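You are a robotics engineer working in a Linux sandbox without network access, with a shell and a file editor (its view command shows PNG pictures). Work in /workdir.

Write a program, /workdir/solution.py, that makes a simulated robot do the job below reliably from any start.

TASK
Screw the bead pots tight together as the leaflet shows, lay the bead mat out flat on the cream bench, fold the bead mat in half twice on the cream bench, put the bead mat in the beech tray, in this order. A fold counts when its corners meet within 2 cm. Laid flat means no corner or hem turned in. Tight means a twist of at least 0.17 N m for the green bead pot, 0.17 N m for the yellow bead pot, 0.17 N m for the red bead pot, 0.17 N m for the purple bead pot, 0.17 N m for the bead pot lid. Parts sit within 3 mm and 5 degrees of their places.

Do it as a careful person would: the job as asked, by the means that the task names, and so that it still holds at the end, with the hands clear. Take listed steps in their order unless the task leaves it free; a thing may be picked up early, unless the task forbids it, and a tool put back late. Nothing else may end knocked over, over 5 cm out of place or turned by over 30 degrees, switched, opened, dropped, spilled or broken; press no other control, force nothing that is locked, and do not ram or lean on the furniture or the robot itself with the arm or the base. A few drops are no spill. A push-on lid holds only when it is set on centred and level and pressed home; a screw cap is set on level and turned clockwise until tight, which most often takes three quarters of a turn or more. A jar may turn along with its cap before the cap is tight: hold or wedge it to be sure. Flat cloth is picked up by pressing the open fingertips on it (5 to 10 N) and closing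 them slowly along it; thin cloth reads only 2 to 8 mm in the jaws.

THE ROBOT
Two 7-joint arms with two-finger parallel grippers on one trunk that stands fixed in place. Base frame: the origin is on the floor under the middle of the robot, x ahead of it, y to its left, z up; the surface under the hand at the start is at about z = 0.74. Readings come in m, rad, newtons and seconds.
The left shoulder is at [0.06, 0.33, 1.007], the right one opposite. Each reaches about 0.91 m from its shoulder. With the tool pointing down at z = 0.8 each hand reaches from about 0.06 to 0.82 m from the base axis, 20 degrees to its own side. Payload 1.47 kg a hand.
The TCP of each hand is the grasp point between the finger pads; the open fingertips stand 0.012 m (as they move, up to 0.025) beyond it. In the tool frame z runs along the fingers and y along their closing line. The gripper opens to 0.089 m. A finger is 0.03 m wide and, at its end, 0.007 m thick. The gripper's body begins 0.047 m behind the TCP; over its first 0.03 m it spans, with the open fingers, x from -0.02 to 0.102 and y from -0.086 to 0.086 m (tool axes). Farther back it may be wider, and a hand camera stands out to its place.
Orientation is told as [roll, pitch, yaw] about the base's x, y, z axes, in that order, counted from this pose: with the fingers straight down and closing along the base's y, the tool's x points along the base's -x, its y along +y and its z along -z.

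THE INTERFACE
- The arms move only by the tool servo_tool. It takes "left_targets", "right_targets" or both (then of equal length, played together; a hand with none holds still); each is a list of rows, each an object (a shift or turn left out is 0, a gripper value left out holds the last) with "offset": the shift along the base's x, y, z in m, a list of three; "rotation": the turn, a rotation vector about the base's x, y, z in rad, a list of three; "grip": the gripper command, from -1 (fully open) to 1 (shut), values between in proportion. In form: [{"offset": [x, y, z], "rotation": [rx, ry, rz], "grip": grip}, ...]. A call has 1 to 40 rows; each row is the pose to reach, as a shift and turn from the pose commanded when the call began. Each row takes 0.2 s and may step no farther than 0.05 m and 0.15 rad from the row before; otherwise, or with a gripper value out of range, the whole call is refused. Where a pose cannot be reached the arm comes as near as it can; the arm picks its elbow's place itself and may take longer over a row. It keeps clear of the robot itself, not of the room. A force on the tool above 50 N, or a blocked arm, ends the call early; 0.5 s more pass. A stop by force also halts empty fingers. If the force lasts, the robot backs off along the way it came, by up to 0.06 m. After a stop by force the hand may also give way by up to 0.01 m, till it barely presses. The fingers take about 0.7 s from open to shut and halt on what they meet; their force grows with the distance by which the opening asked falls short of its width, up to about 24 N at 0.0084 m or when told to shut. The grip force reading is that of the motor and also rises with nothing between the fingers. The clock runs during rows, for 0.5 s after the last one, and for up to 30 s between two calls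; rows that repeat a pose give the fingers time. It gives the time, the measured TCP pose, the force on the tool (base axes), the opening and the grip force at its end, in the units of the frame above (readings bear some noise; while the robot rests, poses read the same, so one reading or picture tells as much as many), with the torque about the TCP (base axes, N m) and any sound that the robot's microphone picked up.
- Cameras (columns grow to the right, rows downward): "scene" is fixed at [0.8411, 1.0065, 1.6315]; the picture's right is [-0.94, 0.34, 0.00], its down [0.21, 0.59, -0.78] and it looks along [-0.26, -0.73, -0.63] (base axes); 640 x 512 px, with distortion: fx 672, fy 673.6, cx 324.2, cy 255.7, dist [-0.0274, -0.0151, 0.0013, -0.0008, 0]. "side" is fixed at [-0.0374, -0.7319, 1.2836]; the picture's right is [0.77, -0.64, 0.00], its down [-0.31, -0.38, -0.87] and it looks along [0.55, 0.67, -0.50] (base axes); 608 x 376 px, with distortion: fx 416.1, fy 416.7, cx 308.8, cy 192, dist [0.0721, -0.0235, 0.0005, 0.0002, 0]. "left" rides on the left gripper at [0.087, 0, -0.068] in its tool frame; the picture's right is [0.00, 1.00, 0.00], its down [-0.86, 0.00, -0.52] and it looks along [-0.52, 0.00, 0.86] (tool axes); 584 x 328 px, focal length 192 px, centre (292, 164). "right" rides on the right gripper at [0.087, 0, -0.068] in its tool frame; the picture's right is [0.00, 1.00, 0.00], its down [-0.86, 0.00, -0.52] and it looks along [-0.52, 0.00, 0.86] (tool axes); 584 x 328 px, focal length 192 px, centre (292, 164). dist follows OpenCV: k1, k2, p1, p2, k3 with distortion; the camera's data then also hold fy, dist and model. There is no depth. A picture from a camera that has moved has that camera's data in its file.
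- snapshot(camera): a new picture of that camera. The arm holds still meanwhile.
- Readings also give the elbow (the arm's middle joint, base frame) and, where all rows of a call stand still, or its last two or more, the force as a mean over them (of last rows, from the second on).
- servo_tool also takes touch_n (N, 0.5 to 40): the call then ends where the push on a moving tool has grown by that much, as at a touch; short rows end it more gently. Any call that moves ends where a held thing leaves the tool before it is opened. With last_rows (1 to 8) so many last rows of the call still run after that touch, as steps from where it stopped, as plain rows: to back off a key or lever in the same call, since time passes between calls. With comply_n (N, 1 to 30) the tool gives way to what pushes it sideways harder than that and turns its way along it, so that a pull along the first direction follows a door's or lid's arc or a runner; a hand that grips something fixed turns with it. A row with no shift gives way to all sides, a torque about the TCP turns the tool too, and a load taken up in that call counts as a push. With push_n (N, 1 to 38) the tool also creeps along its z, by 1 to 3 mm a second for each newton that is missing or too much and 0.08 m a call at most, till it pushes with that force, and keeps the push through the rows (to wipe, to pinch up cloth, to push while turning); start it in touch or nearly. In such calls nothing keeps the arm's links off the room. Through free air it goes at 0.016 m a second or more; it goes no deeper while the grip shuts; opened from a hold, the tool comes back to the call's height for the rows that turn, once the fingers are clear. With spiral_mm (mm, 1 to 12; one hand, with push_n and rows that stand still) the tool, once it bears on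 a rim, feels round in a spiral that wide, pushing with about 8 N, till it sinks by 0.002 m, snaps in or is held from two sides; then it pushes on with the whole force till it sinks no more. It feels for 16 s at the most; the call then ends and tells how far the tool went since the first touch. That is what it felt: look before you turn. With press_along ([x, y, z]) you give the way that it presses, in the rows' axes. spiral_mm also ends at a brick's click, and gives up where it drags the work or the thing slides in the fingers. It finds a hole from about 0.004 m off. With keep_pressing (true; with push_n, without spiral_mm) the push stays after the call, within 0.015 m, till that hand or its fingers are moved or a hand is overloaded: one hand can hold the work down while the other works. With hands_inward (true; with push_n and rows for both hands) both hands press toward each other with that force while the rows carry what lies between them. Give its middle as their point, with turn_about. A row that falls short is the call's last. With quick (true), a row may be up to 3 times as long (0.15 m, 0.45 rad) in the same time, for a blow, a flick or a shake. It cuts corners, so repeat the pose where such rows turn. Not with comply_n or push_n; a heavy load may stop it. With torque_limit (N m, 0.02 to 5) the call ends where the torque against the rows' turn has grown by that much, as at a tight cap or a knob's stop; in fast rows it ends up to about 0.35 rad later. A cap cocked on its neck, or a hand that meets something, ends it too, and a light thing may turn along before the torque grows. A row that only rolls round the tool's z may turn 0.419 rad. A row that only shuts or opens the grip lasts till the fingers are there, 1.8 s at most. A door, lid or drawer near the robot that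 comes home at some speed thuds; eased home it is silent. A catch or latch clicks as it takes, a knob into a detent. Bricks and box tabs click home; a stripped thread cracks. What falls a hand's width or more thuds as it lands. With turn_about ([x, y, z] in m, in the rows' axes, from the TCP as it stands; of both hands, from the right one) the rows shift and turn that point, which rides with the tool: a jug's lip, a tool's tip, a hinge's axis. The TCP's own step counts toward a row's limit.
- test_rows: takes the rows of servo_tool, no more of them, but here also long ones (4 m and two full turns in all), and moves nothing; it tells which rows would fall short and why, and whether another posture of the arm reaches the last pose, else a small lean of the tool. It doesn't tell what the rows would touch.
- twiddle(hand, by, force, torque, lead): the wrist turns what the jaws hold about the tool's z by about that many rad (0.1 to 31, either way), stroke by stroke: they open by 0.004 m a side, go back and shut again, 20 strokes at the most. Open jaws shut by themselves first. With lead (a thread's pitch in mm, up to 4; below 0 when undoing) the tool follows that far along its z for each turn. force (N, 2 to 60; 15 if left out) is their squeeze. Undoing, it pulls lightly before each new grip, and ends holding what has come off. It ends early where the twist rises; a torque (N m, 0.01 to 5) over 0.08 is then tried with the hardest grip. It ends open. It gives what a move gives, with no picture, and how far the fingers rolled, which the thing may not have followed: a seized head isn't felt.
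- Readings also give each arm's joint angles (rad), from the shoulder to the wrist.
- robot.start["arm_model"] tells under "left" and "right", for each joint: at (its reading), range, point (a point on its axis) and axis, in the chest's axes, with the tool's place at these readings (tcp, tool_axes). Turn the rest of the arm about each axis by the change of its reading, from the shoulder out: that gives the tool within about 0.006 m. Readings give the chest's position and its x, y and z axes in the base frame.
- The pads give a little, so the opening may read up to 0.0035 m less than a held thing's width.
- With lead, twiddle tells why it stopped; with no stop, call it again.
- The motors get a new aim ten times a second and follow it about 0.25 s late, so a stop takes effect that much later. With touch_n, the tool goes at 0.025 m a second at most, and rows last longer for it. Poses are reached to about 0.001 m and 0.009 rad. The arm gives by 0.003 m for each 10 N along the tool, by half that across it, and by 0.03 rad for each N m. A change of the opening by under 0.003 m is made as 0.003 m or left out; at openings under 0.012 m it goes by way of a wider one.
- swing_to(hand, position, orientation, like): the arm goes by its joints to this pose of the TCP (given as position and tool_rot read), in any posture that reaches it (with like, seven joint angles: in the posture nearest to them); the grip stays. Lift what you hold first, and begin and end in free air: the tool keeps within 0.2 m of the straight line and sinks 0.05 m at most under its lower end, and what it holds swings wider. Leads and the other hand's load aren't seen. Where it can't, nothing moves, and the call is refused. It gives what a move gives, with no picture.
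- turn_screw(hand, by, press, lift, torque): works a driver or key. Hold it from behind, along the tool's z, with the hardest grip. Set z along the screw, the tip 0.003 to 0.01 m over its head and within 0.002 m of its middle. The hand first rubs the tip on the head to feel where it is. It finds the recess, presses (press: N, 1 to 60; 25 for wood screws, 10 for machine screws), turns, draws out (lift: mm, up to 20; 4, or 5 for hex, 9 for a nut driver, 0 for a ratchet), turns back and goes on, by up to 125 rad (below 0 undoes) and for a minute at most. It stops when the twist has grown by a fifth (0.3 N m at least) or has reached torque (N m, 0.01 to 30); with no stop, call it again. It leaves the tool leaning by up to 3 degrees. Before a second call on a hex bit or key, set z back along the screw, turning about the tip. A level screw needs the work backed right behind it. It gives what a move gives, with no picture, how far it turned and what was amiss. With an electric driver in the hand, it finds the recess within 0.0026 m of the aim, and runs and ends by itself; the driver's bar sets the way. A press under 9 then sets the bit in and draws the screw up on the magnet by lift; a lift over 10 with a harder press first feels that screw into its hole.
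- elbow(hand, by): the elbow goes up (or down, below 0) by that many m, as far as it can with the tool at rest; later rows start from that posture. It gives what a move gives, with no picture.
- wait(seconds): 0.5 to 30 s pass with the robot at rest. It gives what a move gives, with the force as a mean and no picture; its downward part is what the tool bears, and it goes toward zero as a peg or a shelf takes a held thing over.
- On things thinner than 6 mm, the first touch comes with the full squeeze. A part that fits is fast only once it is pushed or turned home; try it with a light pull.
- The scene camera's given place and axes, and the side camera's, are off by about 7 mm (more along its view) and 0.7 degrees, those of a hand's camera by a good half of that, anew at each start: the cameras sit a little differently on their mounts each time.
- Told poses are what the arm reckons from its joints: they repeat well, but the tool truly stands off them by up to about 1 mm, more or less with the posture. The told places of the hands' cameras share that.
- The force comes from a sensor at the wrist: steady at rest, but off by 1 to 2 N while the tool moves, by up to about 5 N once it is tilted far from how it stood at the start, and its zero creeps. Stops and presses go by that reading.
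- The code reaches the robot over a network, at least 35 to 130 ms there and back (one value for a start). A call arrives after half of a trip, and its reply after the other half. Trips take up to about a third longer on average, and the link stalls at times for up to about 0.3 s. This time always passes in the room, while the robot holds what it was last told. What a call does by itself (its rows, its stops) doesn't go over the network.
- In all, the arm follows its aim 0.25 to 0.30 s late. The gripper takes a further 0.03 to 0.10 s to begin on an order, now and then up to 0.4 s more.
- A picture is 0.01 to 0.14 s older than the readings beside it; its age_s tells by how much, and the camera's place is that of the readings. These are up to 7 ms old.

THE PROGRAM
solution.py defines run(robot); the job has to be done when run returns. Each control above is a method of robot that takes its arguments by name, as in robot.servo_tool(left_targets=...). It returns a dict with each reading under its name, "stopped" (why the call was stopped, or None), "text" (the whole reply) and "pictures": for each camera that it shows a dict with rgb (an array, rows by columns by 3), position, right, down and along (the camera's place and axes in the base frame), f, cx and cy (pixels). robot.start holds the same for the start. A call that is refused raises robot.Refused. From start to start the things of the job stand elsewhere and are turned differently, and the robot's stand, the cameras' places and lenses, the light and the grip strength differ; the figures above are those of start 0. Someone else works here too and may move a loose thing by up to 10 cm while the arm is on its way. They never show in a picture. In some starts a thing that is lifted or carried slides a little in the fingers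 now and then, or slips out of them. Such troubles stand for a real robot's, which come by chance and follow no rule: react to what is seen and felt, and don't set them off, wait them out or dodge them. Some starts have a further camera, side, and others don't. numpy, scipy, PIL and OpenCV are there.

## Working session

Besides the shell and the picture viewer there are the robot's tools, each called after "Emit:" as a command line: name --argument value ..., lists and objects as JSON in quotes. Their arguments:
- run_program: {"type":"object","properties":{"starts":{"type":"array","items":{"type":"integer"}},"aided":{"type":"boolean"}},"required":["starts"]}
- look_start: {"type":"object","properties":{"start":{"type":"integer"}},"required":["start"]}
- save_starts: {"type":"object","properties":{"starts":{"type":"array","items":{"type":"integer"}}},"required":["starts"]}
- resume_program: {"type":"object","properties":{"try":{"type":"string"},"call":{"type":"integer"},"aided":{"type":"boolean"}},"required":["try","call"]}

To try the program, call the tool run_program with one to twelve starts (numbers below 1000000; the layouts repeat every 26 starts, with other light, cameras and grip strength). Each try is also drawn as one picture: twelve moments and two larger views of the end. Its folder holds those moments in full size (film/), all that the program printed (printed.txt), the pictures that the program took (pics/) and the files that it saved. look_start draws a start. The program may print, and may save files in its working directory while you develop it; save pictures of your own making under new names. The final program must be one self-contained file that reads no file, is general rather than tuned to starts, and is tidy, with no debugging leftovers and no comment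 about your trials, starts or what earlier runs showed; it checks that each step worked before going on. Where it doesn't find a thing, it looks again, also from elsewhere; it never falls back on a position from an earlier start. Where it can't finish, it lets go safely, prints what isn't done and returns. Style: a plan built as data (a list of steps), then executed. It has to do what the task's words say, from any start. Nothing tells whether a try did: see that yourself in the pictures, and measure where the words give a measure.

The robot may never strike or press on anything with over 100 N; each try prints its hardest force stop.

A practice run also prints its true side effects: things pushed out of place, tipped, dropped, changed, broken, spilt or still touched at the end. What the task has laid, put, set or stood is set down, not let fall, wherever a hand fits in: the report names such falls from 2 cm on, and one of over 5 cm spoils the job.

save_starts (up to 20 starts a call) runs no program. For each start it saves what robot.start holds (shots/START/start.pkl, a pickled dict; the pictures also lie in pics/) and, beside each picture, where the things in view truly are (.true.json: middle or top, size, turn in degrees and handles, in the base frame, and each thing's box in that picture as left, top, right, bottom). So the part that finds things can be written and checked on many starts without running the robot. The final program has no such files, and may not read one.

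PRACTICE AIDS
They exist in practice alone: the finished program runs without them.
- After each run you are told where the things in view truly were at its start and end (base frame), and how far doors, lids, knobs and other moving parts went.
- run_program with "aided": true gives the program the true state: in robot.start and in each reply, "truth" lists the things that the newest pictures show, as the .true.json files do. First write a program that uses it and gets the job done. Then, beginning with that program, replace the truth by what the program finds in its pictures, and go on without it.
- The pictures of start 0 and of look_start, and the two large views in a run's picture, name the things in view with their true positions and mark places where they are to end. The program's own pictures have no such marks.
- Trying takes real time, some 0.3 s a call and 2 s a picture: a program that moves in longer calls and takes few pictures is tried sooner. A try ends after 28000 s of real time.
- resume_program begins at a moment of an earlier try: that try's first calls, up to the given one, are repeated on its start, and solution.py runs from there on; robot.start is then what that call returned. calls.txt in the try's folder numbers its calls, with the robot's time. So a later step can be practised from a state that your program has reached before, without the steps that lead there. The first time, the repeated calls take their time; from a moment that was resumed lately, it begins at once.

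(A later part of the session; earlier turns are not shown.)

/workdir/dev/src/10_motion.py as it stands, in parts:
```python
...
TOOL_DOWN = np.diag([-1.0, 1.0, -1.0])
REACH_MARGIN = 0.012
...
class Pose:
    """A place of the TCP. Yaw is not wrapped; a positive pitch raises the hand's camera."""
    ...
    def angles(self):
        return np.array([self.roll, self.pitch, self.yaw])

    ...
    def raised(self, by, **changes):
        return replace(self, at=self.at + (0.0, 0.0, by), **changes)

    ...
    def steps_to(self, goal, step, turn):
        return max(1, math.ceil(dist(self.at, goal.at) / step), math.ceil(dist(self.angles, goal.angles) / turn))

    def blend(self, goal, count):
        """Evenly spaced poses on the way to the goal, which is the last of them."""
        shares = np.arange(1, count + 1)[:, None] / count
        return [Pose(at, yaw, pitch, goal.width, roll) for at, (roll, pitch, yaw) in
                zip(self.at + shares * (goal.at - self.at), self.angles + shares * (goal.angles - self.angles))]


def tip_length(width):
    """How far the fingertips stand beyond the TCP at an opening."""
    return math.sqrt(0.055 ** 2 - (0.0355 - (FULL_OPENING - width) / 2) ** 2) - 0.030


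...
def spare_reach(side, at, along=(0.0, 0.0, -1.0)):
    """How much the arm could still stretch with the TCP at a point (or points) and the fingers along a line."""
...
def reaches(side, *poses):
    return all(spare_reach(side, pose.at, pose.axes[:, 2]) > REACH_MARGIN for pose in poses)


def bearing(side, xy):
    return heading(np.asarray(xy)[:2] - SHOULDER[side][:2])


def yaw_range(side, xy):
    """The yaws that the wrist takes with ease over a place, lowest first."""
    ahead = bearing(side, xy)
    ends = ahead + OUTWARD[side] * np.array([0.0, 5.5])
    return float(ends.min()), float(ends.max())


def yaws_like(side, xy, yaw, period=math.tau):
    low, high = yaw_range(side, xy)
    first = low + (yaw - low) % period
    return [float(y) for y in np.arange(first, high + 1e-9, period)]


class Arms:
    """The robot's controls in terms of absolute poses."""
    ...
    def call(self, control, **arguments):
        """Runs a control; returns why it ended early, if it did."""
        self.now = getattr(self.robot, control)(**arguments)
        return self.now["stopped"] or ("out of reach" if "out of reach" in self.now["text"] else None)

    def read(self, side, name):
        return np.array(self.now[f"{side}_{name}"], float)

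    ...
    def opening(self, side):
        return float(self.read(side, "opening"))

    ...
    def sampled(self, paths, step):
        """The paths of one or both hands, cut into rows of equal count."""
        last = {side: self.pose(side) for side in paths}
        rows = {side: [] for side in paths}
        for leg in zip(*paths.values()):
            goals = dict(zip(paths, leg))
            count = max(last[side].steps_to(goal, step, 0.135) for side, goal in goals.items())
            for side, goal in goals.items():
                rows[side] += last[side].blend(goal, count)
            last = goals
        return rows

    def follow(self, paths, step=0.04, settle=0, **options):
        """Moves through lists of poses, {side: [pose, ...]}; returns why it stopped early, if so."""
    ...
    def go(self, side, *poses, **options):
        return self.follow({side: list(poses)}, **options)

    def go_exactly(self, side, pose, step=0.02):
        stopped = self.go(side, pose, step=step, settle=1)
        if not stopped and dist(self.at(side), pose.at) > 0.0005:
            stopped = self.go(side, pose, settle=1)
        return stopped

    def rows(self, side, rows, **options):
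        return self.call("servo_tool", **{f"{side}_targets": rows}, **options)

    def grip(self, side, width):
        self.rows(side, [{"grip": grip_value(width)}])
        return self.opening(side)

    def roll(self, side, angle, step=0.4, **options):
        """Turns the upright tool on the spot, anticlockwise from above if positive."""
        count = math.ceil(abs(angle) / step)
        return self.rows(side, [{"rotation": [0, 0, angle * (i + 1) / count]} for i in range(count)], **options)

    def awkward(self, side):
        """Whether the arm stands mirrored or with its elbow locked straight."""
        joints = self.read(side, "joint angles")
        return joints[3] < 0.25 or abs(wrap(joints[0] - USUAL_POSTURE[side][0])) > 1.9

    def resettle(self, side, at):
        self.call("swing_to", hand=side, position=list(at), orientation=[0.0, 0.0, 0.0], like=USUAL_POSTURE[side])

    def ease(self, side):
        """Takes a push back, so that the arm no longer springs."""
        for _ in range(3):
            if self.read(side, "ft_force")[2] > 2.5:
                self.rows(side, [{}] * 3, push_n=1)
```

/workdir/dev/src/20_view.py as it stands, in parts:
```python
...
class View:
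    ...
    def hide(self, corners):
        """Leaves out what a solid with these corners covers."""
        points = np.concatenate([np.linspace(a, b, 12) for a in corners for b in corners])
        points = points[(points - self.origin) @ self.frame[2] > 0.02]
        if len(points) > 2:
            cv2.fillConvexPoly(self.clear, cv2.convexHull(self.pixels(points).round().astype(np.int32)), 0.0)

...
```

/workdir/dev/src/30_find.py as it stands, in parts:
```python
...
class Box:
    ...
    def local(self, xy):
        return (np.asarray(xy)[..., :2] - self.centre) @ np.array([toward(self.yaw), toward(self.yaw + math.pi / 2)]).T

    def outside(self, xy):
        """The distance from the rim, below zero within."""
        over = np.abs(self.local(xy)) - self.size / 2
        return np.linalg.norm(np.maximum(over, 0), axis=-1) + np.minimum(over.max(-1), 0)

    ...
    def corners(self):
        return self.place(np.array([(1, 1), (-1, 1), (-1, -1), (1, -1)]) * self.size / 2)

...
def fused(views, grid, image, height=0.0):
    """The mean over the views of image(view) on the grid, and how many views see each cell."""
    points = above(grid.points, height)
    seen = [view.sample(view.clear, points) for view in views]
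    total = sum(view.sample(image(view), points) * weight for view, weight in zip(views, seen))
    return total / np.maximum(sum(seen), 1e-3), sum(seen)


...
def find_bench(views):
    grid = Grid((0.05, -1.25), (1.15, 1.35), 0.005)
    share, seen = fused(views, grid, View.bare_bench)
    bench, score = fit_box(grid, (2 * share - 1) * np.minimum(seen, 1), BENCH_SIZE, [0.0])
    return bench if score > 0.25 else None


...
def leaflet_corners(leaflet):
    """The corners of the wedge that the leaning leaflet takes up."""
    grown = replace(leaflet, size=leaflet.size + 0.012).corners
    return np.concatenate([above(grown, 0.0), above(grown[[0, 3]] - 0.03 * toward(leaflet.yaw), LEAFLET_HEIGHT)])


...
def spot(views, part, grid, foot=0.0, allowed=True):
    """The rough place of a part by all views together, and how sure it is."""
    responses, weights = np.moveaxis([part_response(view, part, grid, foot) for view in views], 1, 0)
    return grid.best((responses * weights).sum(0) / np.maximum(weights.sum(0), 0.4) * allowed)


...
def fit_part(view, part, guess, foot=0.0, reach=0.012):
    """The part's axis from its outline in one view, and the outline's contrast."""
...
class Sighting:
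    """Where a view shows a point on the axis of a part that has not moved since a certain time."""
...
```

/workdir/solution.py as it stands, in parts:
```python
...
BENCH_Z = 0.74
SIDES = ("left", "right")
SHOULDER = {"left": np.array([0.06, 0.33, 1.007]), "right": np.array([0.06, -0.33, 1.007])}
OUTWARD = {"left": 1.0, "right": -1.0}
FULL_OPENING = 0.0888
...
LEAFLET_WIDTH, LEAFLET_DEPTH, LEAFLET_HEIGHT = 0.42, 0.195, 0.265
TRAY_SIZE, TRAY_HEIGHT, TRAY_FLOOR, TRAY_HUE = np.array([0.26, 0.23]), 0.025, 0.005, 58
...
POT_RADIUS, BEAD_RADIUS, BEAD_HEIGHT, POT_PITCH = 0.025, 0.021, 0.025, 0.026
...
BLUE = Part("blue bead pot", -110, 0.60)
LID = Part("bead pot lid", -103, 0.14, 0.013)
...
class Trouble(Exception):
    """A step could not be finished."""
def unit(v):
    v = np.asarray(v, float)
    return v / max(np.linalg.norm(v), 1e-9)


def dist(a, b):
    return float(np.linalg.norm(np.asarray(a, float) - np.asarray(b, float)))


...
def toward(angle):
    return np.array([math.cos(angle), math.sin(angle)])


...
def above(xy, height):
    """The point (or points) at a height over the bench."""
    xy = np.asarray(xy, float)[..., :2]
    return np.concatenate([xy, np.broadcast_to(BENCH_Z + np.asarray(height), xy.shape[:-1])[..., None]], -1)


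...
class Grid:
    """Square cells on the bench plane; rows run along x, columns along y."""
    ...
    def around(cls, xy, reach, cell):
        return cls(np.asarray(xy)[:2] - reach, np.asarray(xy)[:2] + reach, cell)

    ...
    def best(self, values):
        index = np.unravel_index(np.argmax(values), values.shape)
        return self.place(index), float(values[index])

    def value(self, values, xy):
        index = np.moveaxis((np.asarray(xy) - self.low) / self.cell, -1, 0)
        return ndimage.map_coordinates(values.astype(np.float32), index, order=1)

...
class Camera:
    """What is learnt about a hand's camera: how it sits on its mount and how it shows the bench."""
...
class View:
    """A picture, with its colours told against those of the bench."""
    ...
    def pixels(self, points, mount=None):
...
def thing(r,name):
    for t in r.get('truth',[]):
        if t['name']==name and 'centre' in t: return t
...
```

```bash
cd /workdir/dev && cat > src/40_scene.py <<'E'
# ---------------------------------------------------------------- room to move

# Balls that cover a hand, in tool axes: x, y, z, radius, and the share of the opening that adds to y.
HAND_BALLS = np.array(
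    [(x, sign * y, z, radius, sign * 0.5) for sign in (1, -1) for x, y, z, radius in (
        (0.009, 0.005, 0.016, 0.006), (-0.009, 0.005, 0.016, 0.006), (0.008, 0.007, 0.002, 0.009),
        (-0.008, 0.007, 0.002, 0.009), (0.0, 0.014, -0.022, 0.018), (0.0, 0.026, -0.048, 0.020))]
    + [(x, y, -0.072, 0.026, 0.0) for x in (0.04, 0.078) for y in (-0.02, 0.02)]
    + [(0.0, y, -0.075, 0.028, 0.0) for y in (-0.04, 0.0, 0.04)]
    + [(-0.032, y, -0.098, 0.024, 0.0) for y in (-0.015, 0.015)]
    + [(0.0, 0.0, z, 0.047, 0.0) for z in (-0.135, -0.17, -0.21, -0.25)])
MARGIN = 0.014
MAT_HEIGHT = 0.065


def hand_balls(poses, width, hang=0.0):
    """Balls (x, y, z, radius) that cover a hand at each pose, with a round load that hangs so far under it."""
    at = np.array([pose.at for pose in poses])[:, None]
    axes = Rotation.from_euler("xyz", [pose.angles for pose in poses]).as_matrix() @ TOOL_DOWN
    centres = at + (HAND_BALLS[:, :3] + np.outer(HAND_BALLS[:, 4], (0, width, 0))) @ axes.transpose(0, 2, 1)
    radii = HAND_BALLS[:, 3]
    if hang:
        rims = np.array([(*(POT_RADIUS * toward(angle)), -depth) for angle in np.arange(10) * math.tau / 10
                         for depth in np.arange(hang, 0.0, -0.03)])
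        centres, radii = np.concatenate([centres, at + rims], 1), np.concatenate([radii, np.full(len(rims), 0.001)])
    return np.concatenate([centres, np.broadcast_to(radii[:, None], (*centres.shape[:2], 1))], -1)


def prism_gap(aside, over):
    """The distance from an upright solid, given that from its side and that from its top."""
    return np.hypot(np.maximum(aside, 0), np.maximum(over, 0)) + np.minimum(np.maximum(aside, over), 0)


class Scene:
    """What is known of the things on the bench. The tower is listed under its lowest part."""

    def __init__(self, bench, leaflet, tray):
        self.bench, self.leaflet, self.tray = bench, leaflet, tray
        self.grid = Grid(bench.low, bench.high, 0.005)
        self.from_mat = np.ones(self.grid.points.shape[:2])
        self.places = {}
        self.stack = [BLUE]

    def top_of(self, part):
        """The topmost part of what stands in this part's place, and the height of its foot."""
        return (self.stack[-1], POT_PITCH * (len(self.stack) - 1)) if part is BLUE else (part, 0.0)

    def height(self, part):
        top, foot = self.top_of(part)
        return foot + top.height

    def gap(self, balls, ignore=None):
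        """Each ball's distance from the nearest hard thing."""
        xy, height = balls[..., :2], balls[..., 2] - BENCH_Z
        depth, across = np.moveaxis(self.leaflet.local(xy), -1, 0)
        face = 0.86 * (0.6 * height - depth - LEAFLET_DEPTH / 2)
        gaps = [prism_gap(prism_gap(np.abs(across) - LEAFLET_WIDTH / 2, face), height - LEAFLET_HEIGHT),
                prism_gap(self.tray.outside(xy), height - TRAY_HEIGHT)]
        gaps += [prism_gap(np.linalg.norm(xy - place, axis=-1) - POT_RADIUS, height - self.height(part))
                 for part, place in self.places.items() if part is not ignore]
        return np.min(gaps, axis=0) - balls[..., 3]

    def mat_gap(self, balls):
        aside = self.grid.value(self.from_mat, np.clip(balls[..., :2], self.grid.low, self.grid.points[-1, -1]))
        return prism_gap(aside, balls[..., 2] - BENCH_Z - MAT_HEIGHT) - balls[..., 3]

    def room(self, xy, ignore=None):
        """How far a place is from other things and from the bench's edge."""
        low = np.concatenate([above(xy, 0.0), np.zeros((*xy.shape[:-1], 1))], -1)
        return np.min([self.gap(low, ignore), self.mat_gap(low), -self.bench.outside(xy)], axis=0)


def ways(start, goal):
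    """Lists of poses that lead from one pose to another: straight, or level by way of one point."""
    yield [goal]
    rings = [end.at[:2] + radius * toward(angle) for end, radius in ((goal, 0.11), (goal, 0.17), (start, 0.13))
             for angle in np.arange(10) * math.tau / 10]
    for level in (0.0, 0.035, 0.065, 0.11, 0.17, 0.23):
        level += min(start.height, goal.height)
        first, second = max(level, start.height), max(level, goal.height)
        for via in (start.at[:2], goal.at[:2], *rings):
            for turned in (goal, start):
                yield [start.over(start.at, first), turned.over(via, first), turned.over(via, second),
                       goal.over(goal.at, second), goal]


def way_cost(start, way, loaded):
    """Its length; with a load, the stretches count more the higher they run."""
    return sum((dist(a.at, b.at) + 0.03 * dist(a.angles, b.angles)) * (1 + loaded * 12 * (a.height + b.height))
               for a, b in zip([start, *way], way))


def route(scene, side, start, goal, width, hang, other):
    """The cheapest way that keeps clear of the things and of the balls of the other hand, or None."""
    def gaps(poses):
        balls = hand_balls(poses, width, hang)
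        apart = np.linalg.norm(balls[:, :, None, :3] - other[:, :3], axis=-1) - balls[:, :, 3:] - other[:, 3]
        return np.stack([scene.gap(balls).min(1), scene.mat_gap(balls).min(1), apart.min((1, 2)) - 0.02])

    ends = gaps([start, goal])
    for way in sorted(ways(start, goal), key=lambda way: way_cost(start, way, bool(hang))):
        if not all(pose.at[0] > 0.2 and reaches(side, pose) for pose in way[1:-1]):
            continue
        poses = [pose for a, b in zip([start, *way], way) for pose in a.blend(b, a.steps_to(b, 0.015, 0.2))]
        away = np.array([[dist(pose.at, end.at) for pose in poses] for end in (start, goal)])
        needed = np.minimum(MARGIN, (ends[:, :, None] + 0.15 * np.maximum(away - 0.04, 0)).min(1) - 0.002)
        if (gaps(poses) >= needed).all():
            return way
    return None


E
cat > src/50_worker.py <<'E'
# ---------------------------------------------------------------- the worker

def other_side(side):
    return SIDES[1 - SIDES.index(side)]


class Worker:
    """The robot together with what it has learnt of the scene."""

    def __init__(self, robot):
        self.arms = Arms(robot)
        self.cameras = {side: Camera() for side in SIDES}
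        self.sightings, self.landmarks = [], {}
        self.scene = None
        self.hang = dict.fromkeys(SIDES, 0.0)

    def look(self, side):
        view = View(self.arms.robot.snapshot(camera=side)["pictures"][side], self.cameras[side])
        if self.scene:
            view.hide(leaflet_corners(self.scene.leaflet))
        return view

    def balls(self, side):
        return hand_balls([self.arms.pose(side)], self.arms.opening(side), self.hang[side])[0]

    def travel(self, side, goal, settle=1):
        """Moves a hand through free air; returns why it stopped early, if it did."""
        arms = self.arms
        width = max(arms.opening(side), goal.width or 0.0)
        way = route(self.scene, side, arms.pose(side), goal, width, self.hang[side], self.balls(other_side(side)))
        if way is None:
            raise Trouble(f"the {side} hand finds no free way")
        note("travel", side, [(p.at.round(3).tolist(), round(p.yaw, 1)) for p in way])  # dev
        way = [replace(pose, width=goal.width) for pose in way]
        stopped = arms.go(side, *way, step=0.03 if self.hang[side] else 0.04, settle=settle)
        if stopped == "out of reach" and arms.awkward(side) and not self.hang[side]:
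            arms.resettle(side, self.rest_pose(side).at)
        return stopped

    def rest_pose(self, side):
        outward = OUTWARD[side]
        aside = np.clip(outward * self.scene.bench.centre[1] + 0.55, 0.15, 0.6)
        return Pose(above((0.3, outward * aside), 0.23), outward * 0.9, width=FULL_OPENING)

    def rest(self, side):
        if dist(self.arms.at(side), self.rest_pose(side).at) > 0.03:
            self.travel(side, self.rest_pose(side), settle=0)

    def sight(self, view, part, guess):
        """The exact place of a part, or of the tower, that stands near the guess; it also serves to calibrate."""
        top, foot = self.scene.top_of(part)
        xy, contrast = fit_part(view, top, guess, foot)
        if contrast < 0.2:
            return None
        height = foot + (top.height if top is LID else 0.0)
        if dist(view.origin, above(xy, height)) < (0.25 if top is LID else 0.6):
            landmark = self.landmarks.setdefault(part, len(self.sightings))
            self.sightings.append(Sighting(view, landmark, xy, height, view.pixels(above(xy, height))))
        return xy

    def calibrate(self):
        if self.sightings:
            places = calibrate(list(self.cameras.values()), self.sightings)
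            self.scene.places.update({part: places[landmark] for part, landmark in self.landmarks.items()})

    def moved(self, part, xy=None):
        """Notes a part's new place, or that it has none."""
        self.landmarks.pop(part, None)
        self.scene.places.pop(part, None)
        if xy is not None:
            self.scene.places[part] = np.array(xy[:2])

    def recognise(self, views, part, grid, allowed=True):
        top, foot = self.scene.top_of(part)
        free = (self.scene.leaflet.outside(grid.points) > 0.01) & (self.scene.bench.outside(grid.points) < -0.012)
        return spot(views, top, grid, foot, free & allowed)

    def check_on(self, view, part):
        """Whether the view shows a part in or near its last place; if it was moved, that is noted."""
        last = self.scene.places[part]
        if self.recognise([view], part, Grid.around(last, 0.06, 0.003),
                          np.linalg.norm(Grid.around(last, 0.06, 0.003).points - last, axis=-1) < 0.012)[1] > 0.42:
            return True
        xy, sure = self.recognise([view], part, Grid.around(last, 0.16, 0.003))
        if sure > 0.6:
            note("moved", part.name, last, xy, sure)  # dev
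            self.moved(part, xy)
        return sure > 0.6

    def locate(self, side, part):
        """Looks at a part from where the hand is and keeps track of its neighbours; returns its place or None."""
        view = self.look(side)
        for neighbour, xy in list(self.scene.places.items()):
            if neighbour is not part and dist(xy, self.arms.at(side)[:2]) < 0.2:
                self.check_on(view, neighbour)
        if not self.check_on(view, part):
            return None
        xy = self.sight(view, part, self.scene.places[part])
        if xy is not None:
            if dist(xy, self.scene.places[part]) > 0.005:
                self.sightings = [sighting for sighting in self.sightings if sighting.view is not view]
                self.moved(part, xy)
                self.sight(view, part, xy)
            self.scene.places[part] = xy
            self.calibrate()
            xy = self.scene.places[part] = fit_part(view, self.scene.top_of(part)[0], xy, self.scene.top_of(part)[1],
                                                    0.003)[0]
        return xy

    def lookouts(self):
        """Poses from which the hands, between them, see the whole bench."""
        near, middle = self.scene.bench.low[0], self.scene.bench.centre[1]
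        for forward, aside in ((0.2, 0.3), (0.2, 0.0), (0.2, -0.3), (0.36, 0.42), (0.36, -0.42), (0.08, 0.12)):
            xy = np.array([near + forward, middle + aside])
            side = "left" if xy[1] > -0.02 else "right"
            while not reaches(side, Pose(above(xy, 0.22), 0.0)):
                xy += 0.02 * unit(SHOULDER[side][:2] - xy)
            yield side, Pose(above(xy, 0.22), bearing(side, xy) + OUTWARD[side] * 0.1, 0.15, FULL_OPENING)

    def search(self, part):
        """Looks round the bench till a part is seen."""
        self.moved(part)
        views, grid = [], Grid(self.scene.bench.low, self.scene.bench.high, 0.003)
        for side, pose in self.lookouts():
            self.rest(other_side(side))
            self.travel(side, pose)
            views.append(self.look(side))
            xy, sure = self.recognise(views, part, grid)
            note("search", part.name, xy, sure)  # dev
            if sure > 0.62:
                break
        if sure < 0.35:
            raise Trouble(f"the {part.name} is nowhere to be seen")
        self.moved(part, xy)

    def map_mat(self, views):
        """Notes where the heaped mat lies."""
        scene = self.scene
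        covered = fused(views, scene.grid, mat_share, 0.02)[0] > 0.45
        if BLUE in scene.places:
            covered &= np.linalg.norm(scene.grid.points - scene.places[BLUE], axis=-1) > 0.036
        covered = largest_patch(covered & (scene.leaflet.outside(scene.grid.points) > 0))
        if covered.any():
            scene.from_mat = ndimage.distance_transform_edt(~covered) * scene.grid.cell


def largest_patch(mask):
    labels, count = ndimage.label(mask)
    return labels == 1 + np.argmax(np.bincount(labels.ravel(), minlength=2)[1:]) if count else mask


def survey(worker):
    """Looks over the bench from several sides, finds the things and calibrates the hands' cameras."""
    arms = worker.arms
    views = [View(arms.robot.start["pictures"][side], worker.cameras[side]) for side in SIDES]
    middle = (arms.at("left")[1] + arms.at("right")[1]) / 2 - 0.04
    for side in SIDES:
        if arms.awkward(side):
            arms.resettle(side, arms.at(side) + (-0.03, OUTWARD[side] * 0.08, 0.05))
    for shift in (0.0, 0.08, -0.08):
        arms.follow({side: [Pose(above((0.42, middle + shift + OUTWARD[side] * 0.3), 0.27), 0.0, 0.25, FULL_OPENING)]
                     for side in SIDES}, settle=1)
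        views += [worker.look(side) for side in SIDES]
        arms.follow({side: [Pose(above((0.47, middle + shift - 0.04 + OUTWARD[side] * 0.2), 0.17), OUTWARD[side] * 0.8)]
                     for side in SIDES})
        for turn in (2.2, 1.7):
            arms.roll({side: OUTWARD[side] * turn for side in SIDES}, settle=1)
            views += [worker.look(side) for side in SIDES]
        arms.roll({side: OUTWARD[side] * -2.9 for side in SIDES})
        bench = find_bench(views)
        leaflet, tray = (find(views, bench) if bench else None for find in (find_leaflet, find_tray))
        if leaflet and tray:
            break
    else:
        raise Trouble("the bench, the leaflet or the tray is not to be seen")
    worker.scene = Scene(bench, leaflet, tray)
    for view in views:
        view.hide(leaflet_corners(leaflet))
    for part in TOWER:
        xy, sure = worker.recognise(views, part, Grid(bench.low, bench.high, 0.003))
        note("survey", part.name, xy, sure, off(part, xy))  # dev
        if sure > 0.45:
            worker.moved(part, xy)
            for view in views:
                worker.sight(view, part, xy)
    worker.calibrate()
    worker.map_mat(views)
    for part in TOWER:
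        if part not in worker.scene.places:
            worker.search(part)


E
cat > src/60_pots.py <<'E'
# ---------------------------------------------------------------- the bead pots

NECK = 0.003
SEATING_TWIST, TIGHT_TWIST = 0.07, 0.36
HOLDER = Pose(above((0.0, 0.0), 0.056), math.radians(-100), math.radians(78), FULL_OPENING)


def hang_of(scene, part, pitch=0.0):
    """How far under the TCP the foot of a held part, or of the tower, is."""
    top, foot = scene.top_of(part)
    tips = tip_length(2 * POT_RADIUS) * math.cos(pitch) + 0.015 * abs(math.sin(pitch))
    return foot + tips + (0.003 if top is LID else 0.008)


def grasps(worker, part, sides, pitches=(0.0,), liked=None):
    """The grasps that have room around a part, as (cost, side, pose), the best first."""
    scene, found = worker.scene, []
    xy = scene.places[part]
    for side in sides:
        low, high = yaw_range(side, xy)
        poses = [Pose(above(xy, hang_of(scene, part, pitch)), yaw, pitch, width)
                 for pitch in pitches for width in (0.074, 0.062) for yaw in np.linspace(low, high, 23)]
        for pose in poses:
            if reaches(side, pose, pose.raised(0.06)):
                balls = hand_balls([pose, pose.raised(0.03), pose.raised(0.06)], pose.width)
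                gap, mat_gap = scene.gap(balls, part).min(), scene.mat_gap(balls).min()
                turn = abs(pose.yaw - (liked(side) if liked else worker.arms.pose(side).yaw))
                cost = (200 * max(0.02 - gap, 0) + 120 * max(0.015 - mat_gap, 0) + 0.3 * turn + 2 * abs(pose.pitch)
                        + (pose.width < 0.07) + 2 * dist(SHOULDER[side][:2], xy))
                found += [(cost, side, pose)] * bool(gap > 0.005)
    return sorted(found, key=lambda grasp: grasp[0])


def pick(worker, part, choices):
    """Takes a part or the tower by the best of choices(); returns the hand, or None if there is no choice."""
    arms, scene = worker.arms, worker.scene
    for _ in range(8):
        if part not in scene.places:
            worker.search(part)
        if not (found := choices()):
            return None
        _, side, pose = found[0]
        worker.rest(other_side(side))
        worker.travel(side, pose.raised(0.06))
        xy = worker.locate(side, part)
        note("hover", part.name, side, round(pose.yaw, 2), pose.pitch, pose.width, xy, off(part, xy))  # dev
        if xy is None:
            worker.search(part)
            continue
        pose = pose.over(xy)
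        if dist(xy, arms.at(side)[:2]) > 0.015 or scene.gap(hand_balls([pose], pose.width), part).min() < 0.003:
            continue
        arms.go(side, pose.raised(scene.top_of(part)[0].height + 0.002), settle=1)
        xy = None if arms.go(side, pose, step=0.01, touch_n=8) else worker.locate(side, part)
        note("down", xy, off(part, xy), arms.now["stopped"])  # dev
        if xy is not None and dist(xy, pose.at[:2]) < 0.007:
            arms.go_exactly(side, pose.over(xy))
            if abs(arms.grip(side, 0.0) - 2 * POT_RADIUS) < 0.004:
                worker.hang[side] = arms.pose(side).height
                worker.moved(part)
                return side
            arms.grip(side, pose.width)
        arms.go(side, arms.pose(side).raised(0.06))
    raise Trouble(f"the {part.name} could not be taken")


def holds(worker, side):
    return worker.arms.opening(side) > 2 * POT_RADIUS - 0.005


def let_go(worker, side, width=0.07):
    arms = worker.arms
    arms.ease(side)
    arms.grip(side, width)
    worker.hang[side] = 0.0
    arms.go(side, arms.pose(side).raised(0.055))


def carry(worker, side, part, goal):
    """Carries what a hand holds to a pose; if it is lost on the way, its likely place is noted."""
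    arms = worker.arms
    stopped = worker.travel(side, goal)
    if holds(worker, side):
        return not stopped
    note("lost", part.name, arms.at(side), stopped)  # dev
    worker.hang[side] = 0.0
    worker.moved(part, arms.at(side))
    arms.go(side, arms.pose(side).raised(0.05, width=FULL_OPENING))
    worker.search(part)
    return False


def put_down(worker, side, part, xy, period=math.tau):
    """Sets what a hand holds on the bench; returns whether it got there."""
    arms = worker.arms
    pose, hang = arms.pose(side), worker.hang[side]
    low, high = yaw_range(side, xy)
    poses = [pose.over(xy, hang + 0.012, yaw=yaw) for yaw in np.linspace(low, high, 23)]
    gaps = worker.scene.gap(hand_balls([pose.raised(-0.012) for pose in poses], 0.07)).min(1)
    costs = [200 * max(0.025 - gap, 0) + 0.3 * abs(goal.yaw - pose.yaw) + 99 * (not reaches(side, goal))
             for goal, gap in zip(poses, gaps)]
    if not carry(worker, side, part, poses[np.argmin(costs)]) and not holds(worker, side):
        return False
    arms.go(side, arms.pose(side).raised(-0.024), step=0.004, touch_n=3)
    worker.moved(part, arms.at(side))
    let_go(worker, side)
    return dist(worker.scene.places[part], xy) < 0.02


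def upright_reach(scene, side):
    return np.minimum(*(spare_reach(side, above(scene.grid.points, height)) for height in (0.03, 0.2))) > 0.02


def free_place(scene, part, side, site, near):
    """A place with room, in the reach of this hand and of one that reaches the tower's site."""
    points = scene.grid.points
    served = np.any([upright_reach(scene, hand) for hand in SIDES
                     if spare_reach(hand, above(site, 0.03)) > 0.02], axis=0)
    apart = np.linalg.norm(points - site, axis=-1)
    score = (np.minimum(scene.room(points, part), 0.06) + np.minimum(apart, 0.14)
             - 0.05 * np.linalg.norm(points - near, axis=-1) - ~(served & upright_reach(scene, side)))
    return scene.grid.best(score)[0]


def shift(worker, part, site):
    """Moves a part that is hard to get at, or in the way, to an open place."""
    side = pick(worker, part, lambda: grasps(worker, part, SIDES, (0.0, 0.35, -0.35, 0.6, 0.8, 1.0)))
    if side is None:
        raise Trouble(f"no hand can get at the {part.name}")
    put_down(worker, side, part, free_place(worker.scene, part, side, site, worker.arms.at(side)[:2]))


def choose_site(scene):
    """Where the tower is built: with room for the turning hand, and in reach along with the parts."""
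    points, blue = scene.grid.points, scene.places[BLUE]
    reach = {side: upright_reach(scene, side) for side in SIDES}
    fixed = np.min([scene.leaflet.outside(points) - 0.10, scene.tray.outside(points) - 0.05, scene.from_mat - 0.06,
                    -scene.bench.outside(points) - 0.07, points[..., 0] - 0.32], axis=0)
    cost = 100 * np.maximum(-fixed, 0) + 50 * ~reach["left"] + 0.6 * (np.linalg.norm(points - blue, axis=-1) > 0.004)
    for part, xy in scene.places.items():
        apart = np.linalg.norm(points - xy, axis=-1)
        served = np.any([reach[side] & (spare_reach(side, above(xy, 0.03)) > 0.02) for side in SIDES], axis=0)
        cost += 1.2 * ~served + 0.3 * apart
        if part is not BLUE:
            cost += 1.5 * (apart < room_needed(part)) + 8 * np.maximum(0.14 - apart, 0)
    return scene.grid.best(-cost)[0]


def room_needed(part):
    """How far from the tower a part must stand to be fetched when its turn comes."""
    return (0.0, 0.075, 0.085, 0.10, 0.105, 0.105)[TOWER.index(part)]


def stand_base(worker):
    """Clears a site for the tower and stands the lowest pot on it."""
    scene = worker.scene
    site = choose_site(scene)
    note("site", site, {p.name[:3]: round(dist(xy, site), 3) for p, xy in scene.places.items()})  # dev
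    for _ in range(12):
        near = [part for part in TOWER[1:] if dist(scene.places[part], site) < room_needed(part) - 0.005]
        if near:
            shift(worker, near[0], site)
        elif dist(scene.places[BLUE], site) < 0.012:
            return
        elif side := pick(worker, BLUE, lambda: grasps(worker, BLUE, hands_for(site))):
            put_down(worker, side, BLUE, site)
        else:
            shift(worker, BLUE, site)
    raise Trouble("no site could be cleared for the tower")


def hands_for(xy):
    return [side for side in SIDES if min(spare_reach(side, above(xy, [0.03, 0.2][k])) for k in (0, 1)) > REACH_MARGIN]


def screwing_yaw(side, xy):
    """The yaw from which a hand can turn farthest clockwise."""
    return yaw_range(side, xy)[1] - 0.1


def line_up(worker, side, part):
    """Brings the held part exactly over the tower; returns whether it did."""
    arms, scene = worker.arms, worker.scene
    hang = worker.hang[side]
    for _ in range(6):
        xy = scene.places[BLUE]
        if side not in hands_for(xy):
            return False
        over = Pose(above(xy, scene.height(BLUE) + hang + 0.016), screwing_yaw(side, xy))
        if dist(arms.at(side), over.at) > 0.012 and not carry(worker, side, part, over):
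            return False
        xy = worker.locate(side, BLUE)
        held, contrast = fit_part(worker.look(side), part, arms.at(side)[:2], arms.pose(side).height - hang, 0.008)
        note("line up", xy, off(BLUE, xy), "held", (held - arms.at(side)[:2]) * 1000, off(part, held), contrast)  # dev
        if xy is None or contrast < 0.15 or dist(held, arms.at(side)[:2]) > 0.003 or not holds(worker, side):
            return False
        if dist(xy, held) < 0.012:
            arms.go_exactly(side, over.over(arms.at(side)[:2] + xy - held).raised(-0.009))
            return True
    return False


def turn_on(worker, side):
    """Sets the held part on the tower's neck and turns it till it is seated; returns whether it went in."""
    arms, scene = worker.arms, worker.scene
    top, foot = scene.top_of(BLUE)
    hang, start = worker.hang[side], arms.pose(side)
    arms.go(side, start.raised(-0.018), step=0.003, touch_n=3)
    arms.rows(side, [{}] * 4, push_n=10)
    first = arms.pose(side).height
    note("set on", round(first - hang - foot, 4), arms.read(side, "ft_force"), state())  # dev
    if not holds(worker, side) or abs(first - hang - foot - POT_PITCH - NECK) > 0.005:
        return False
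    arms.roll({side: -4.5}, push_n=10)
    note("turned", round(first - arms.pose(side).height, 4), arms.read(side, "ft_force"), arms.read(side, "ft_torque"), state())  # dev
    for _ in range(3):
        arms.ease(side)
        arms.grip(side, 0.062)
        arms.roll({side: 2.8})
        arms.go_exactly(side, arms.pose(side).over(start.at, first - 0.001, pitch=0.0, roll=0.0))
        arms.grip(side, 0.0)
        arms.rows(side, [{}] * 3, push_n=12)
        stopped = arms.roll({side: -2.8}, step=0.3, push_n=12, torque_limit=SEATING_TWIST)
        note("turned", round(first - arms.pose(side).height, 4), arms.read(side, "ft_force"), arms.read(side, "ft_torque"), round(arms.pose(side).yaw - start.yaw, 2), stopped, state())  # dev
        if stopped:
            break
    return True


def screw_on(worker, part):
    """Fetches a part and screws it on top of the tower."""
    arms, scene = worker.arms, worker.scene
    for _ in range(6):
        side = pick(worker, part, lambda: grasps(worker, part, hands_for(scene.places[BLUE]),
                                                 liked=lambda hand: screwing_yaw(hand, scene.places[BLUE])))
        if side is None:
            shift(worker, part, scene.places[BLUE])
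        elif line_up(worker, side, part) and turn_on(worker, side):
            scene.stack.append(part)
            worker.moved(BLUE, arms.at(side))
            let_go(worker, side)
            return
        elif holds(worker, side):
            arms.go(side, arms.pose(side).raised(0.012))
            put_down(worker, side, part, free_place(scene, part, side, scene.places[BLUE], scene.places[BLUE]))
            if worker.locate(side, BLUE) is None:
                worker.search(BLUE)
    raise Trouble(f"the {part.name} would not go on")


def holder_poses(xy):
    """Where the right hand waits beside the tower, and where it holds the lowest pot."""
    back = toward(HOLDER.yaw)
    return [HOLDER.over(xy + back * distance) for distance in (0.085, 0.011)]


def tightening_place(scene, near):
    grid = Grid(scene.bench.low + 0.07, scene.bench.high - 0.07, 0.02)
    places = grid.points.reshape(-1, 2)
    places = places[(spare_reach("left", above(places, 0.22)) > 0.03) & (places[:, 0] > 0.34) & (places[:, 1] < 0.42)]

    def cost(xy):
        poses = holder_poses(xy)
        balls = np.concatenate([hand_balls(poses, FULL_OPENING).reshape(-1, 4), [(*above(xy, 0.02), 0.04)],
                                [(*above(xy, 0.2), 0.11)]])
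        gap = min(scene.gap(balls, BLUE).min(), scene.mat_gap(balls).min())
        return (100 * max(0.02 - gap, 0) + 9 * (not reaches("right", *poses)) + dist(xy, near)
                + 2 * dist(xy, (0.47, 0.02)))

    return min(places, key=cost)


def tighten(worker):
    """One hand holds the lowest pot while the other twists the lid, which tightens every joint between them."""
    arms, scene = worker.arms, worker.scene
    for _ in range(5):
        if "left" not in hands_for(scene.places[BLUE]):
            shift(worker, BLUE, np.array([0.45, 0.1]))
        place = tightening_place(scene, scene.places[BLUE])
        square = yaws_like("left", place, HOLDER.yaw)[-1]
        if not pick(worker, BLUE, lambda: grasps(worker, BLUE, ["left"], liked=lambda hand: square + 0.9)):
            continue
        hang = worker.hang["left"]
        waiting, holding = holder_poses(place)
        if carry(worker, "left", BLUE, Pose(above(place, hang + 0.008), square + 0.9)):
            worker.travel("right", waiting)
            arms.go("left", Pose(above(place, hang + HOLDER.height - 0.014), square + 0.9), step=0.012, settle=1)
            tight = holds(worker, "left") and twist_held(worker, holding, square)
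            arms.go("right", waiting, step=0.02)
            if holds(worker, "left"):
                arms.go("left", arms.pose("left").over(place, hang + 0.012), step=0.012)
            worker.rest("right")
            if holds(worker, "left"):
                put_down(worker, "left", BLUE, parking_place(scene) if tight else place)
            else:
                worker.hang["left"] = 0.0
                worker.search(BLUE)
            if tight:
                return
    raise Trouble("the tower could not be tightened")


def twist_held(worker, holding, square):
    """Closes the right hand on the lifted tower and twists with the left; returns whether the twist was reached."""
    arms = worker.arms
    arms.go("right", holding, step=0.015, settle=1, touch_n=10)
    tight = False
    if abs(arms.grip("right", 0.0) - 2 * POT_RADIUS) < 0.004:
        note("holding", arms.read("left", "ft_force"), arms.read("right", "ft_force"), state())  # dev
        top = arms.pose("left")
        for _ in range(6):
            before = arms.read("left", "ft_torque")[2]
            arms.roll({"left": square - 0.9 - arms.pose("left").yaw}, step=0.06, torque_limit=TIGHT_TWIST + 0.04)
            twist = arms.read("left", "ft_torque")[2] - before
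            note("twist", round(twist, 3), round(arms.pose("left").yaw - square, 2), arms.now["stopped"], state())  # dev
            arms.grip("left", 0.062)
            tight = twist > TIGHT_TWIST - 0.04
            if not tight:
                arms.roll({"left": top.yaw - arms.pose("left").yaw})
                arms.go_exactly("left", top)
            arms.grip("left", 0.0)
            if tight:
                break
    arms.grip("right", FULL_OPENING)
    return tight


def parking_place(scene):
    """Where the finished tower is farthest from the work on the mat."""
    points = scene.grid.points
    work = Box(np.array([scene.bench.low[0] + 0.18, mat_line(scene) + 0.05]), np.array([0.40, 0.56]))
    score = (np.minimum(work.outside(points), 0.22) + 3 * np.minimum(scene.room(points, BLUE), 0.07)
             - ~upright_reach(scene, "left"))
    return scene.grid.best(score)[0]


def mat_line(scene):
    """The y about which the mat is laid out: as near straight ahead as the tray allows."""
    return max(0.0, scene.tray.corners[:, 1].max() + 0.23)


E
cat > src/90_plan.py <<'E'
# ---------------------------------------------------------------- the plan

@dataclass(frozen=True)
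class Step:
    words: str
    action: object
    arguments: tuple = ()


PLAN = [
    Step("find the things on the bench", survey),
    Step(f"stand the {BLUE.name} in the open", stand_base),
    *(Step(f"screw on the {part.name}", screw_on, (part,)) for part in TOWER[1:]),
    Step("tighten the tower and stand it aside", tighten),
]


def run(robot):
    worker = Worker(robot)
    for number, step in enumerate(PLAN):
        note("STEP", step.words)  # dev
        try:
            step.action(worker, *step.arguments)
        except (Trouble, robot.Refused) as trouble:
            print(f"Stopped: {trouble}. Not done: " + "; ".join(left.words for left in PLAN[number:]) + ".")
            return
    print("The job is done.")
E
python - <<'E'
p='/workdir/dev/src/10_motion.py'; s=open(p).read()
a=s.index('    def roll(self'); b=s.index('    def awkward')
s=s[:a]+'''    def roll(self, angles, step=0.4, settle=0, **options):
        """Turns upright tools on the spot, {side: angle}, anticlockwise from above if positive."""
        count = max(1, math.ceil(max(map(abs, angles.values())) / step))
        shares = np.minimum(np.arange(1, count + settle + 1) / count, 1)
        return self.call("servo_tool", **{f"{side}_targets": [{"rotation": [0, 0, angle * share]} for share in shares]
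                                          for side, angle in angles.items()}, **options)

'''+s[b:]
s=s.replace('''            count = max(last[side].steps_to(goal, step, 0.135) for side, goal in goals.items())
''','''            count = max(last[side].steps_to(goal, step, 0.135) for side, goal in goals.items())
''')
open(p,'w').write(s)
E
cat > build.py <<'E'
import sys,glob,re
args=sys.argv[1:]; final='--final' in args; args=[a for a in args if a!='--final']
src=''.join(open(f).read() for f in sorted(glob.glob('/workdir/dev/src/*.py')))
src=src.rstrip()+'\n'
if final: src=''.join(l for l in src.splitlines(True) if not l.rstrip().endswith('# dev'))
else: args=['/workdir/dev/devlog.py']+args
for f in args: src+='\n\n'+open(f).read()
compile(src,'solution.py','exec')
open('/workdir/solution.py','w').write(src)
E
cat > devlog.py <<'E'
import time, traceback, pickle
np.set_printoptions(precision=4, suppress=True, linewidth=200)
DEV = {"truth": {}, "t": 0.0, "n": 0, "robot": None, "f": None, "pic": 0}
def note(*a):
    if DEV["f"] is None: DEV["f"] = open("log.txt", "w")
    print(f"[{DEV['n']} {DEV['t']:.0f}s]", *[round(x, 4) if isinstance(x, float) else x for x in a], file=DEV["f"], flush=True)
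def off(part, xy):
    t = DEV["truth"].get(part.name)
    return None if t is None or xy is None else ("err", ((np.array(xy) - t["centre"][:2]) * 1000).round(1).tolist())
def state():
    if "truth" not in DEV["robot"].start: return ""
    DEV["robot"].snapshot(camera="left"); DEV["robot"].snapshot(camera="right")
    return " ".join(f"{p.name[:2] if p is not LID else 'lid'}{[round(v * 1000) for v in np.subtract(t['centre'], (0, 0, .74))]}{t['yaw']:.0f}/{t['tilt']:.0f}".replace(" ", "")
                    for p in TOWER for t in [DEV["truth"].get(p.name)] if t and (p is BLUE or t['centre'][2] > .765))
class Proxy:
    def __init__(self, robot): self.r = robot; self.start = robot.start; self.Refused = robot.Refused; self.keep(robot.start)
    def keep(self, r):
        for t in r.get("truth", []):
            if "centre" in t: DEV["truth"][t["name"]] = t
        DEV["t"] = r.get("time_s", DEV["t"])
    def __getattr__(self, name):
        def f(**k):
            r = getattr(self.r, name)(**k); DEV["n"] += 1; self.keep(r)
            if r.get("stopped") and "force on the tool changed" not in r["stopped"] and "torque" not in r["stopped"] or "out of reach" in r["text"]:
                note("  !", name, r.get("stopped"), [l for l in r["text"].splitlines() if "out of reach" in l])
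            for l in r["text"].splitlines():
                if "sound" in l.lower() or "heard" in l.lower(): note("  ~", l)
            return r
        return f
_run = run
def run(robot):
    DEV["robot"] = Proxy(robot)
    try: MAIN(DEV["robot"])
    except Exception:
        note(traceback.format_exc()); print(traceback.format_exc()[-700:])
    note("END", state(), "cpu", time.process_time())
MAIN = _run
E
python build.py && python -c "
import sys; sys.path.insert(0,'/workdir'); import solution; print(len(solution.PLAN))"
```

```text
8
```

Emit:
run_program --starts '[0,2,9,22]' --aided true

```text
start 0: the program ran to its end; ended at 89 s after 73 calls; force stops 0; side effects: none; picture: runs/023_start0/film.png
truly, at the start (base frame, m): blue bead pot middle [0.578, 0.153, 0.756], turned 87.0 degrees; green bead pot middle [0.674, -0.043, 0.756], turned 127.0 degrees; yellow bead pot middle [0.494, 0.053, 0.756], turned -48.0 degrees; red bead pot middle [0.559, -0.067, 0.756], turned -78.0 degrees; purple bead pot middle [0.683, -0.25, 0.756], turned 137.0 degrees; bead pot lid middle [0.775, 0.319, 0.747], turned 41.0 degrees; bead mat middle [0.519, 0.259, 0.76], its own corners [[0.529, 0.393, 0.741], [0.552, 0.29, 0.741], [0.532, 0.222, 0.785], [0.523, 0.31, 0.795]], 25% lying open; cream bench top [0.637, -0.04, 0.74], turned -90.0 degrees; beech tray top [0.488, -0.334, 0.745], turned -86.0 degrees; beech tray middle [0.488, -0.334, 0.752], turned -86.0 degrees; bead pot leaflet middle [0.831, -0.04, 0.873], turned -90.0 degrees
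truly, at the end (base frame, m): blue bead pot middle [0.416, -0.065, 0.756], turned 86.0 degrees; green bead pot middle [0.674, -0.043, 0.756], turned 127.0 degrees; yellow bead pot middle [0.494, 0.053, 0.756], turned -48.0 degrees; red bead pot middle [0.559, -0.067, 0.756], turned -78.0 degrees; purple bead pot middle [0.683, -0.25, 0.756], turned 137.0 degrees; bead pot lid middle [0.775, 0.319, 0.747], turned 41.0 degrees; bead mat middle [0.525, 0.256, 0.757], its own corners [[0.528, 0.395, 0.741], [0.552, 0.29, 0.741], [0.541, 0.212, 0.778], [0.572, 0.31, 0.759]], 28% lying open; cream bench top [0.637, -0.04, 0.74], turned -90.0 degrees; beech tray top [0.488, -0.334, 0.745], turned -86.0 degrees; beech tray middle [0.488, -0.334, 0.752], turned -86.0 degrees; bead pot leaflet middle [0.831, -0.04, 0.873], turned -90.0 degrees
Stopped: the green bead pot could not be taken. Not done: screw on the green bead pot; screw on the yellow bead pot; screw on the red bead pot; screw on the purple bead pot; screw on the bead pot lid; tighten the tower and stand it aside.

start 2: the program ran to its end; ended at 197 s after 132 calls; force stops 0; side effects: none; picture: runs/023_start2/film.png
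truly, at the start (base frame, m): blue bead pot middle [0.668, 0.109, 0.756], turned 114.0 degrees; green bead pot middle [0.621, -0.128, 0.756], turned 78.0 degrees; yellow bead pot middle [0.643, 0.021, 0.756], turned -63.0 degrees; red bead pot middle [0.664, 0.211, 0.756], turned -163.0 degrees; purple bead pot middle [0.708, -0.067, 0.756], turned -142.0 degrees; bead pot lid middle [0.889, 0.181, 0.747], turned 157.0 degrees; bead mat middle [0.476, 0.213, 0.756], its own corners [[0.436, 0.335, 0.76], [0.511, 0.237, 0.75], [0.395, 0.079, 0.746], [0.574, 0.27, 0.741]], 35% lying open; cream bench top [0.687, -0.09, 0.74], turned -90.0 degrees; beech tray top [0.605, -0.342, 0.745], turned -82.0 degrees
truly, at the end (base frame, m): blue bead pot middle [0.51, -0.026, 0.756], turned 110.0 degrees; green bead pot middle [0.593, -0.083, 0.756], turned 73.0 degrees; yellow bead pot middle [0.643, 0.021, 0.756], turned -63.0 degrees; red bead pot middle [0.664, 0.211, 0.756], turned -163.0 degrees; purple bead pot middle [0.708, -0.067, 0.756], turned -142.0 degrees; bead pot lid middle [0.889, 0.181, 0.747], turned 157.0 degrees; bead mat middle [0.476, 0.213, 0.756], its own corners [[0.436, 0.335, 0.76], [0.511, 0.237, 0.75], [0.395, 0.079, 0.746], [0.574, 0.27, 0.741]], 35% lying open; cream bench top [0.687, -0.09, 0.74], turned -90.0 degrees; beech tray top [0.605, -0.342, 0.745], turned -82.0 degrees; bead pot leaflet middle [0.868, -0.098, 0.873], turned -90.0 degrees; beech tray middle [0.605, -0.342, 0.752], turned -82.0 degrees
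Stopped: the green bead pot could not be taken. Not done: screw on the green bead pot; screw on the yellow bead pot; screw on the red bead pot; screw on the purple bead pot; screw on the bead pot lid; tighten the tower and stand it aside.

start 9: the program ran to its end; ended at 73 s after 63 calls; force stops 0; side effects: none; picture: runs/023_start9/film.png
truly, at the start (base frame, m): blue bead pot middle [0.425, -0.175, 0.756], turned 50.0 degrees; green bead pot middle [0.513, -0.192, 0.756], turned 8.0 degrees; yellow bead pot middle [0.471, -0.054, 0.756], turned -159.0 degrees; red bead pot middle [0.667, 0.096, 0.756], turned 70.0 degrees; purple bead pot middle [0.432, -0.358, 0.756], turned -14.0 degrees; bead pot lid middle [0.515, 0.062, 0.747], turned -54.0 degrees; bead mat middle [0.379, 0.092, 0.76], its own corners [[0.369, 0.213, 0.755], [0.418, 0.101, 0.753], [0.361, 0.038, 0.789], [0.462, 0.129, 0.741]], 25% lying open; cream bench top [0.537, -0.19, 0.74], turned -90.0 degrees; beech tray top [0.432, -0.57, 0.745], turned -99.0 degrees; beech tray middle [0.432, -0.57, 0.752], turned -99.0 degrees; bead pot leaflet middle [0.721, -0.222, 0.873], turned -92.0 degrees
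truly, at the end (base frame, m): blue bead pot middle [0.425, -0.175, 0.756], turned 50.0 degrees; green bead pot middle [0.513, -0.192, 0.756], turned 8.0 degrees; yellow bead pot middle [0.471, -0.054, 0.756], turned -159.0 degrees; red bead pot middle [0.667, 0.096, 0.756], turned 70.0 degrees; purple bead pot middle [0.432, -0.358, 0.756], turned -14.0 degrees; bead pot lid middle [0.515, 0.062, 0.747], turned -54.0 degrees; bead mat middle [0.379, 0.092, 0.76], its own corners [[0.369, 0.213, 0.755], [0.418, 0.101, 0.753], [0.361, 0.038, 0.789], [0.462, 0.129, 0.741]], 25% lying open; cream bench top [0.537, -0.19, 0.74], turned -90.0 degrees; beech tray top [0.432, -0.57, 0.745], turned -99.0 degrees; bead pot leaflet middle [0.721, -0.222, 0.873], turned -92.0 degrees; beech tray middle [0.432, -0.57, 0.752], turned -99.0 degrees
Stopped: the green bead pot could not be taken. Not done: screw on the green bead pot; screw on the yellow bead pot; screw on the red bead pot; screw on the purple bead pot; screw on the bead pot lid; tighten the tower and stand it aside.

start 22: the program ran to its end; ended at 157 s after 88 calls; force stops 0; side effects: none; picture: runs/023_start22/film.png
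truly, at the start (base frame, m): blue bead pot middle [0.556, -0.064, 0.756], turned 85.0 degrees; green bead pot middle [0.535, -0.203, 0.756], turned 103.0 degrees; yellow bead pot middle [0.604, 0.233, 0.756], turned -150.0 degrees; red bead pot middle [0.469, -0.09, 0.756], turned 167.0 degrees; purple bead pot middle [0.525, 0.021, 0.756], turned -99.0 degrees; bead pot lid middle [0.536, 0.145, 0.747], turned -20.0 degrees; bead mat middle [0.373, 0.22, 0.755], its own corners [[0.402, 0.361, 0.742], [0.403, 0.237, 0.742], [0.378, 0.174, 0.778], [0.469, 0.24, 0.741]], 31% lying open; cream bench top [0.537, -0.09, 0.74], turned -90.0 degrees; beech tray top [0.418, -0.386, 0.745], turned -90.0 degrees; bead pot leaflet middle [0.73, -0.076, 0.873], turned -90.0 degrees; beech tray middle [0.418, -0.386, 0.752], turned -90.0 degrees
truly, at the end (base frame, m): blue bead pot middle [0.386, 0.025, 0.756], turned 90.0 degrees; green bead pot middle [0.4, -0.115, 0.756], turned 164.0 degrees; yellow bead pot middle [0.604, 0.233, 0.756], turned -150.0 degrees; red bead pot middle [0.469, -0.09, 0.756], turned 167.0 degrees; purple bead pot middle [0.525, 0.021, 0.756], turned -99.0 degrees; bead pot lid middle [0.536, 0.145, 0.747], turned -20.0 degrees; bead mat middle [0.373, 0.22, 0.755], its own corners [[0.402, 0.361, 0.742], [0.403, 0.237, 0.742], [0.378, 0.174, 0.778], [0.469, 0.24, 0.741]], 31% lying open; cream bench top [0.537, -0.09, 0.74], turned -90.0 degrees; beech tray top [0.418, -0.386, 0.745], turned -90.0 degrees; beech tray middle [0.418, -0.386, 0.752], turned -90.0 degrees; bead pot leaflet middle [0.73, -0.076, 0.873], turned -90.0 degrees
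Stopped: the green bead pot could not be taken. Not done: screw on the green bead pot; screw on the yellow bead pot; screw on the red bead pot; screw on the purple bead pot; screw on the bead pot lid; tighten the tower and stand it aside.
```

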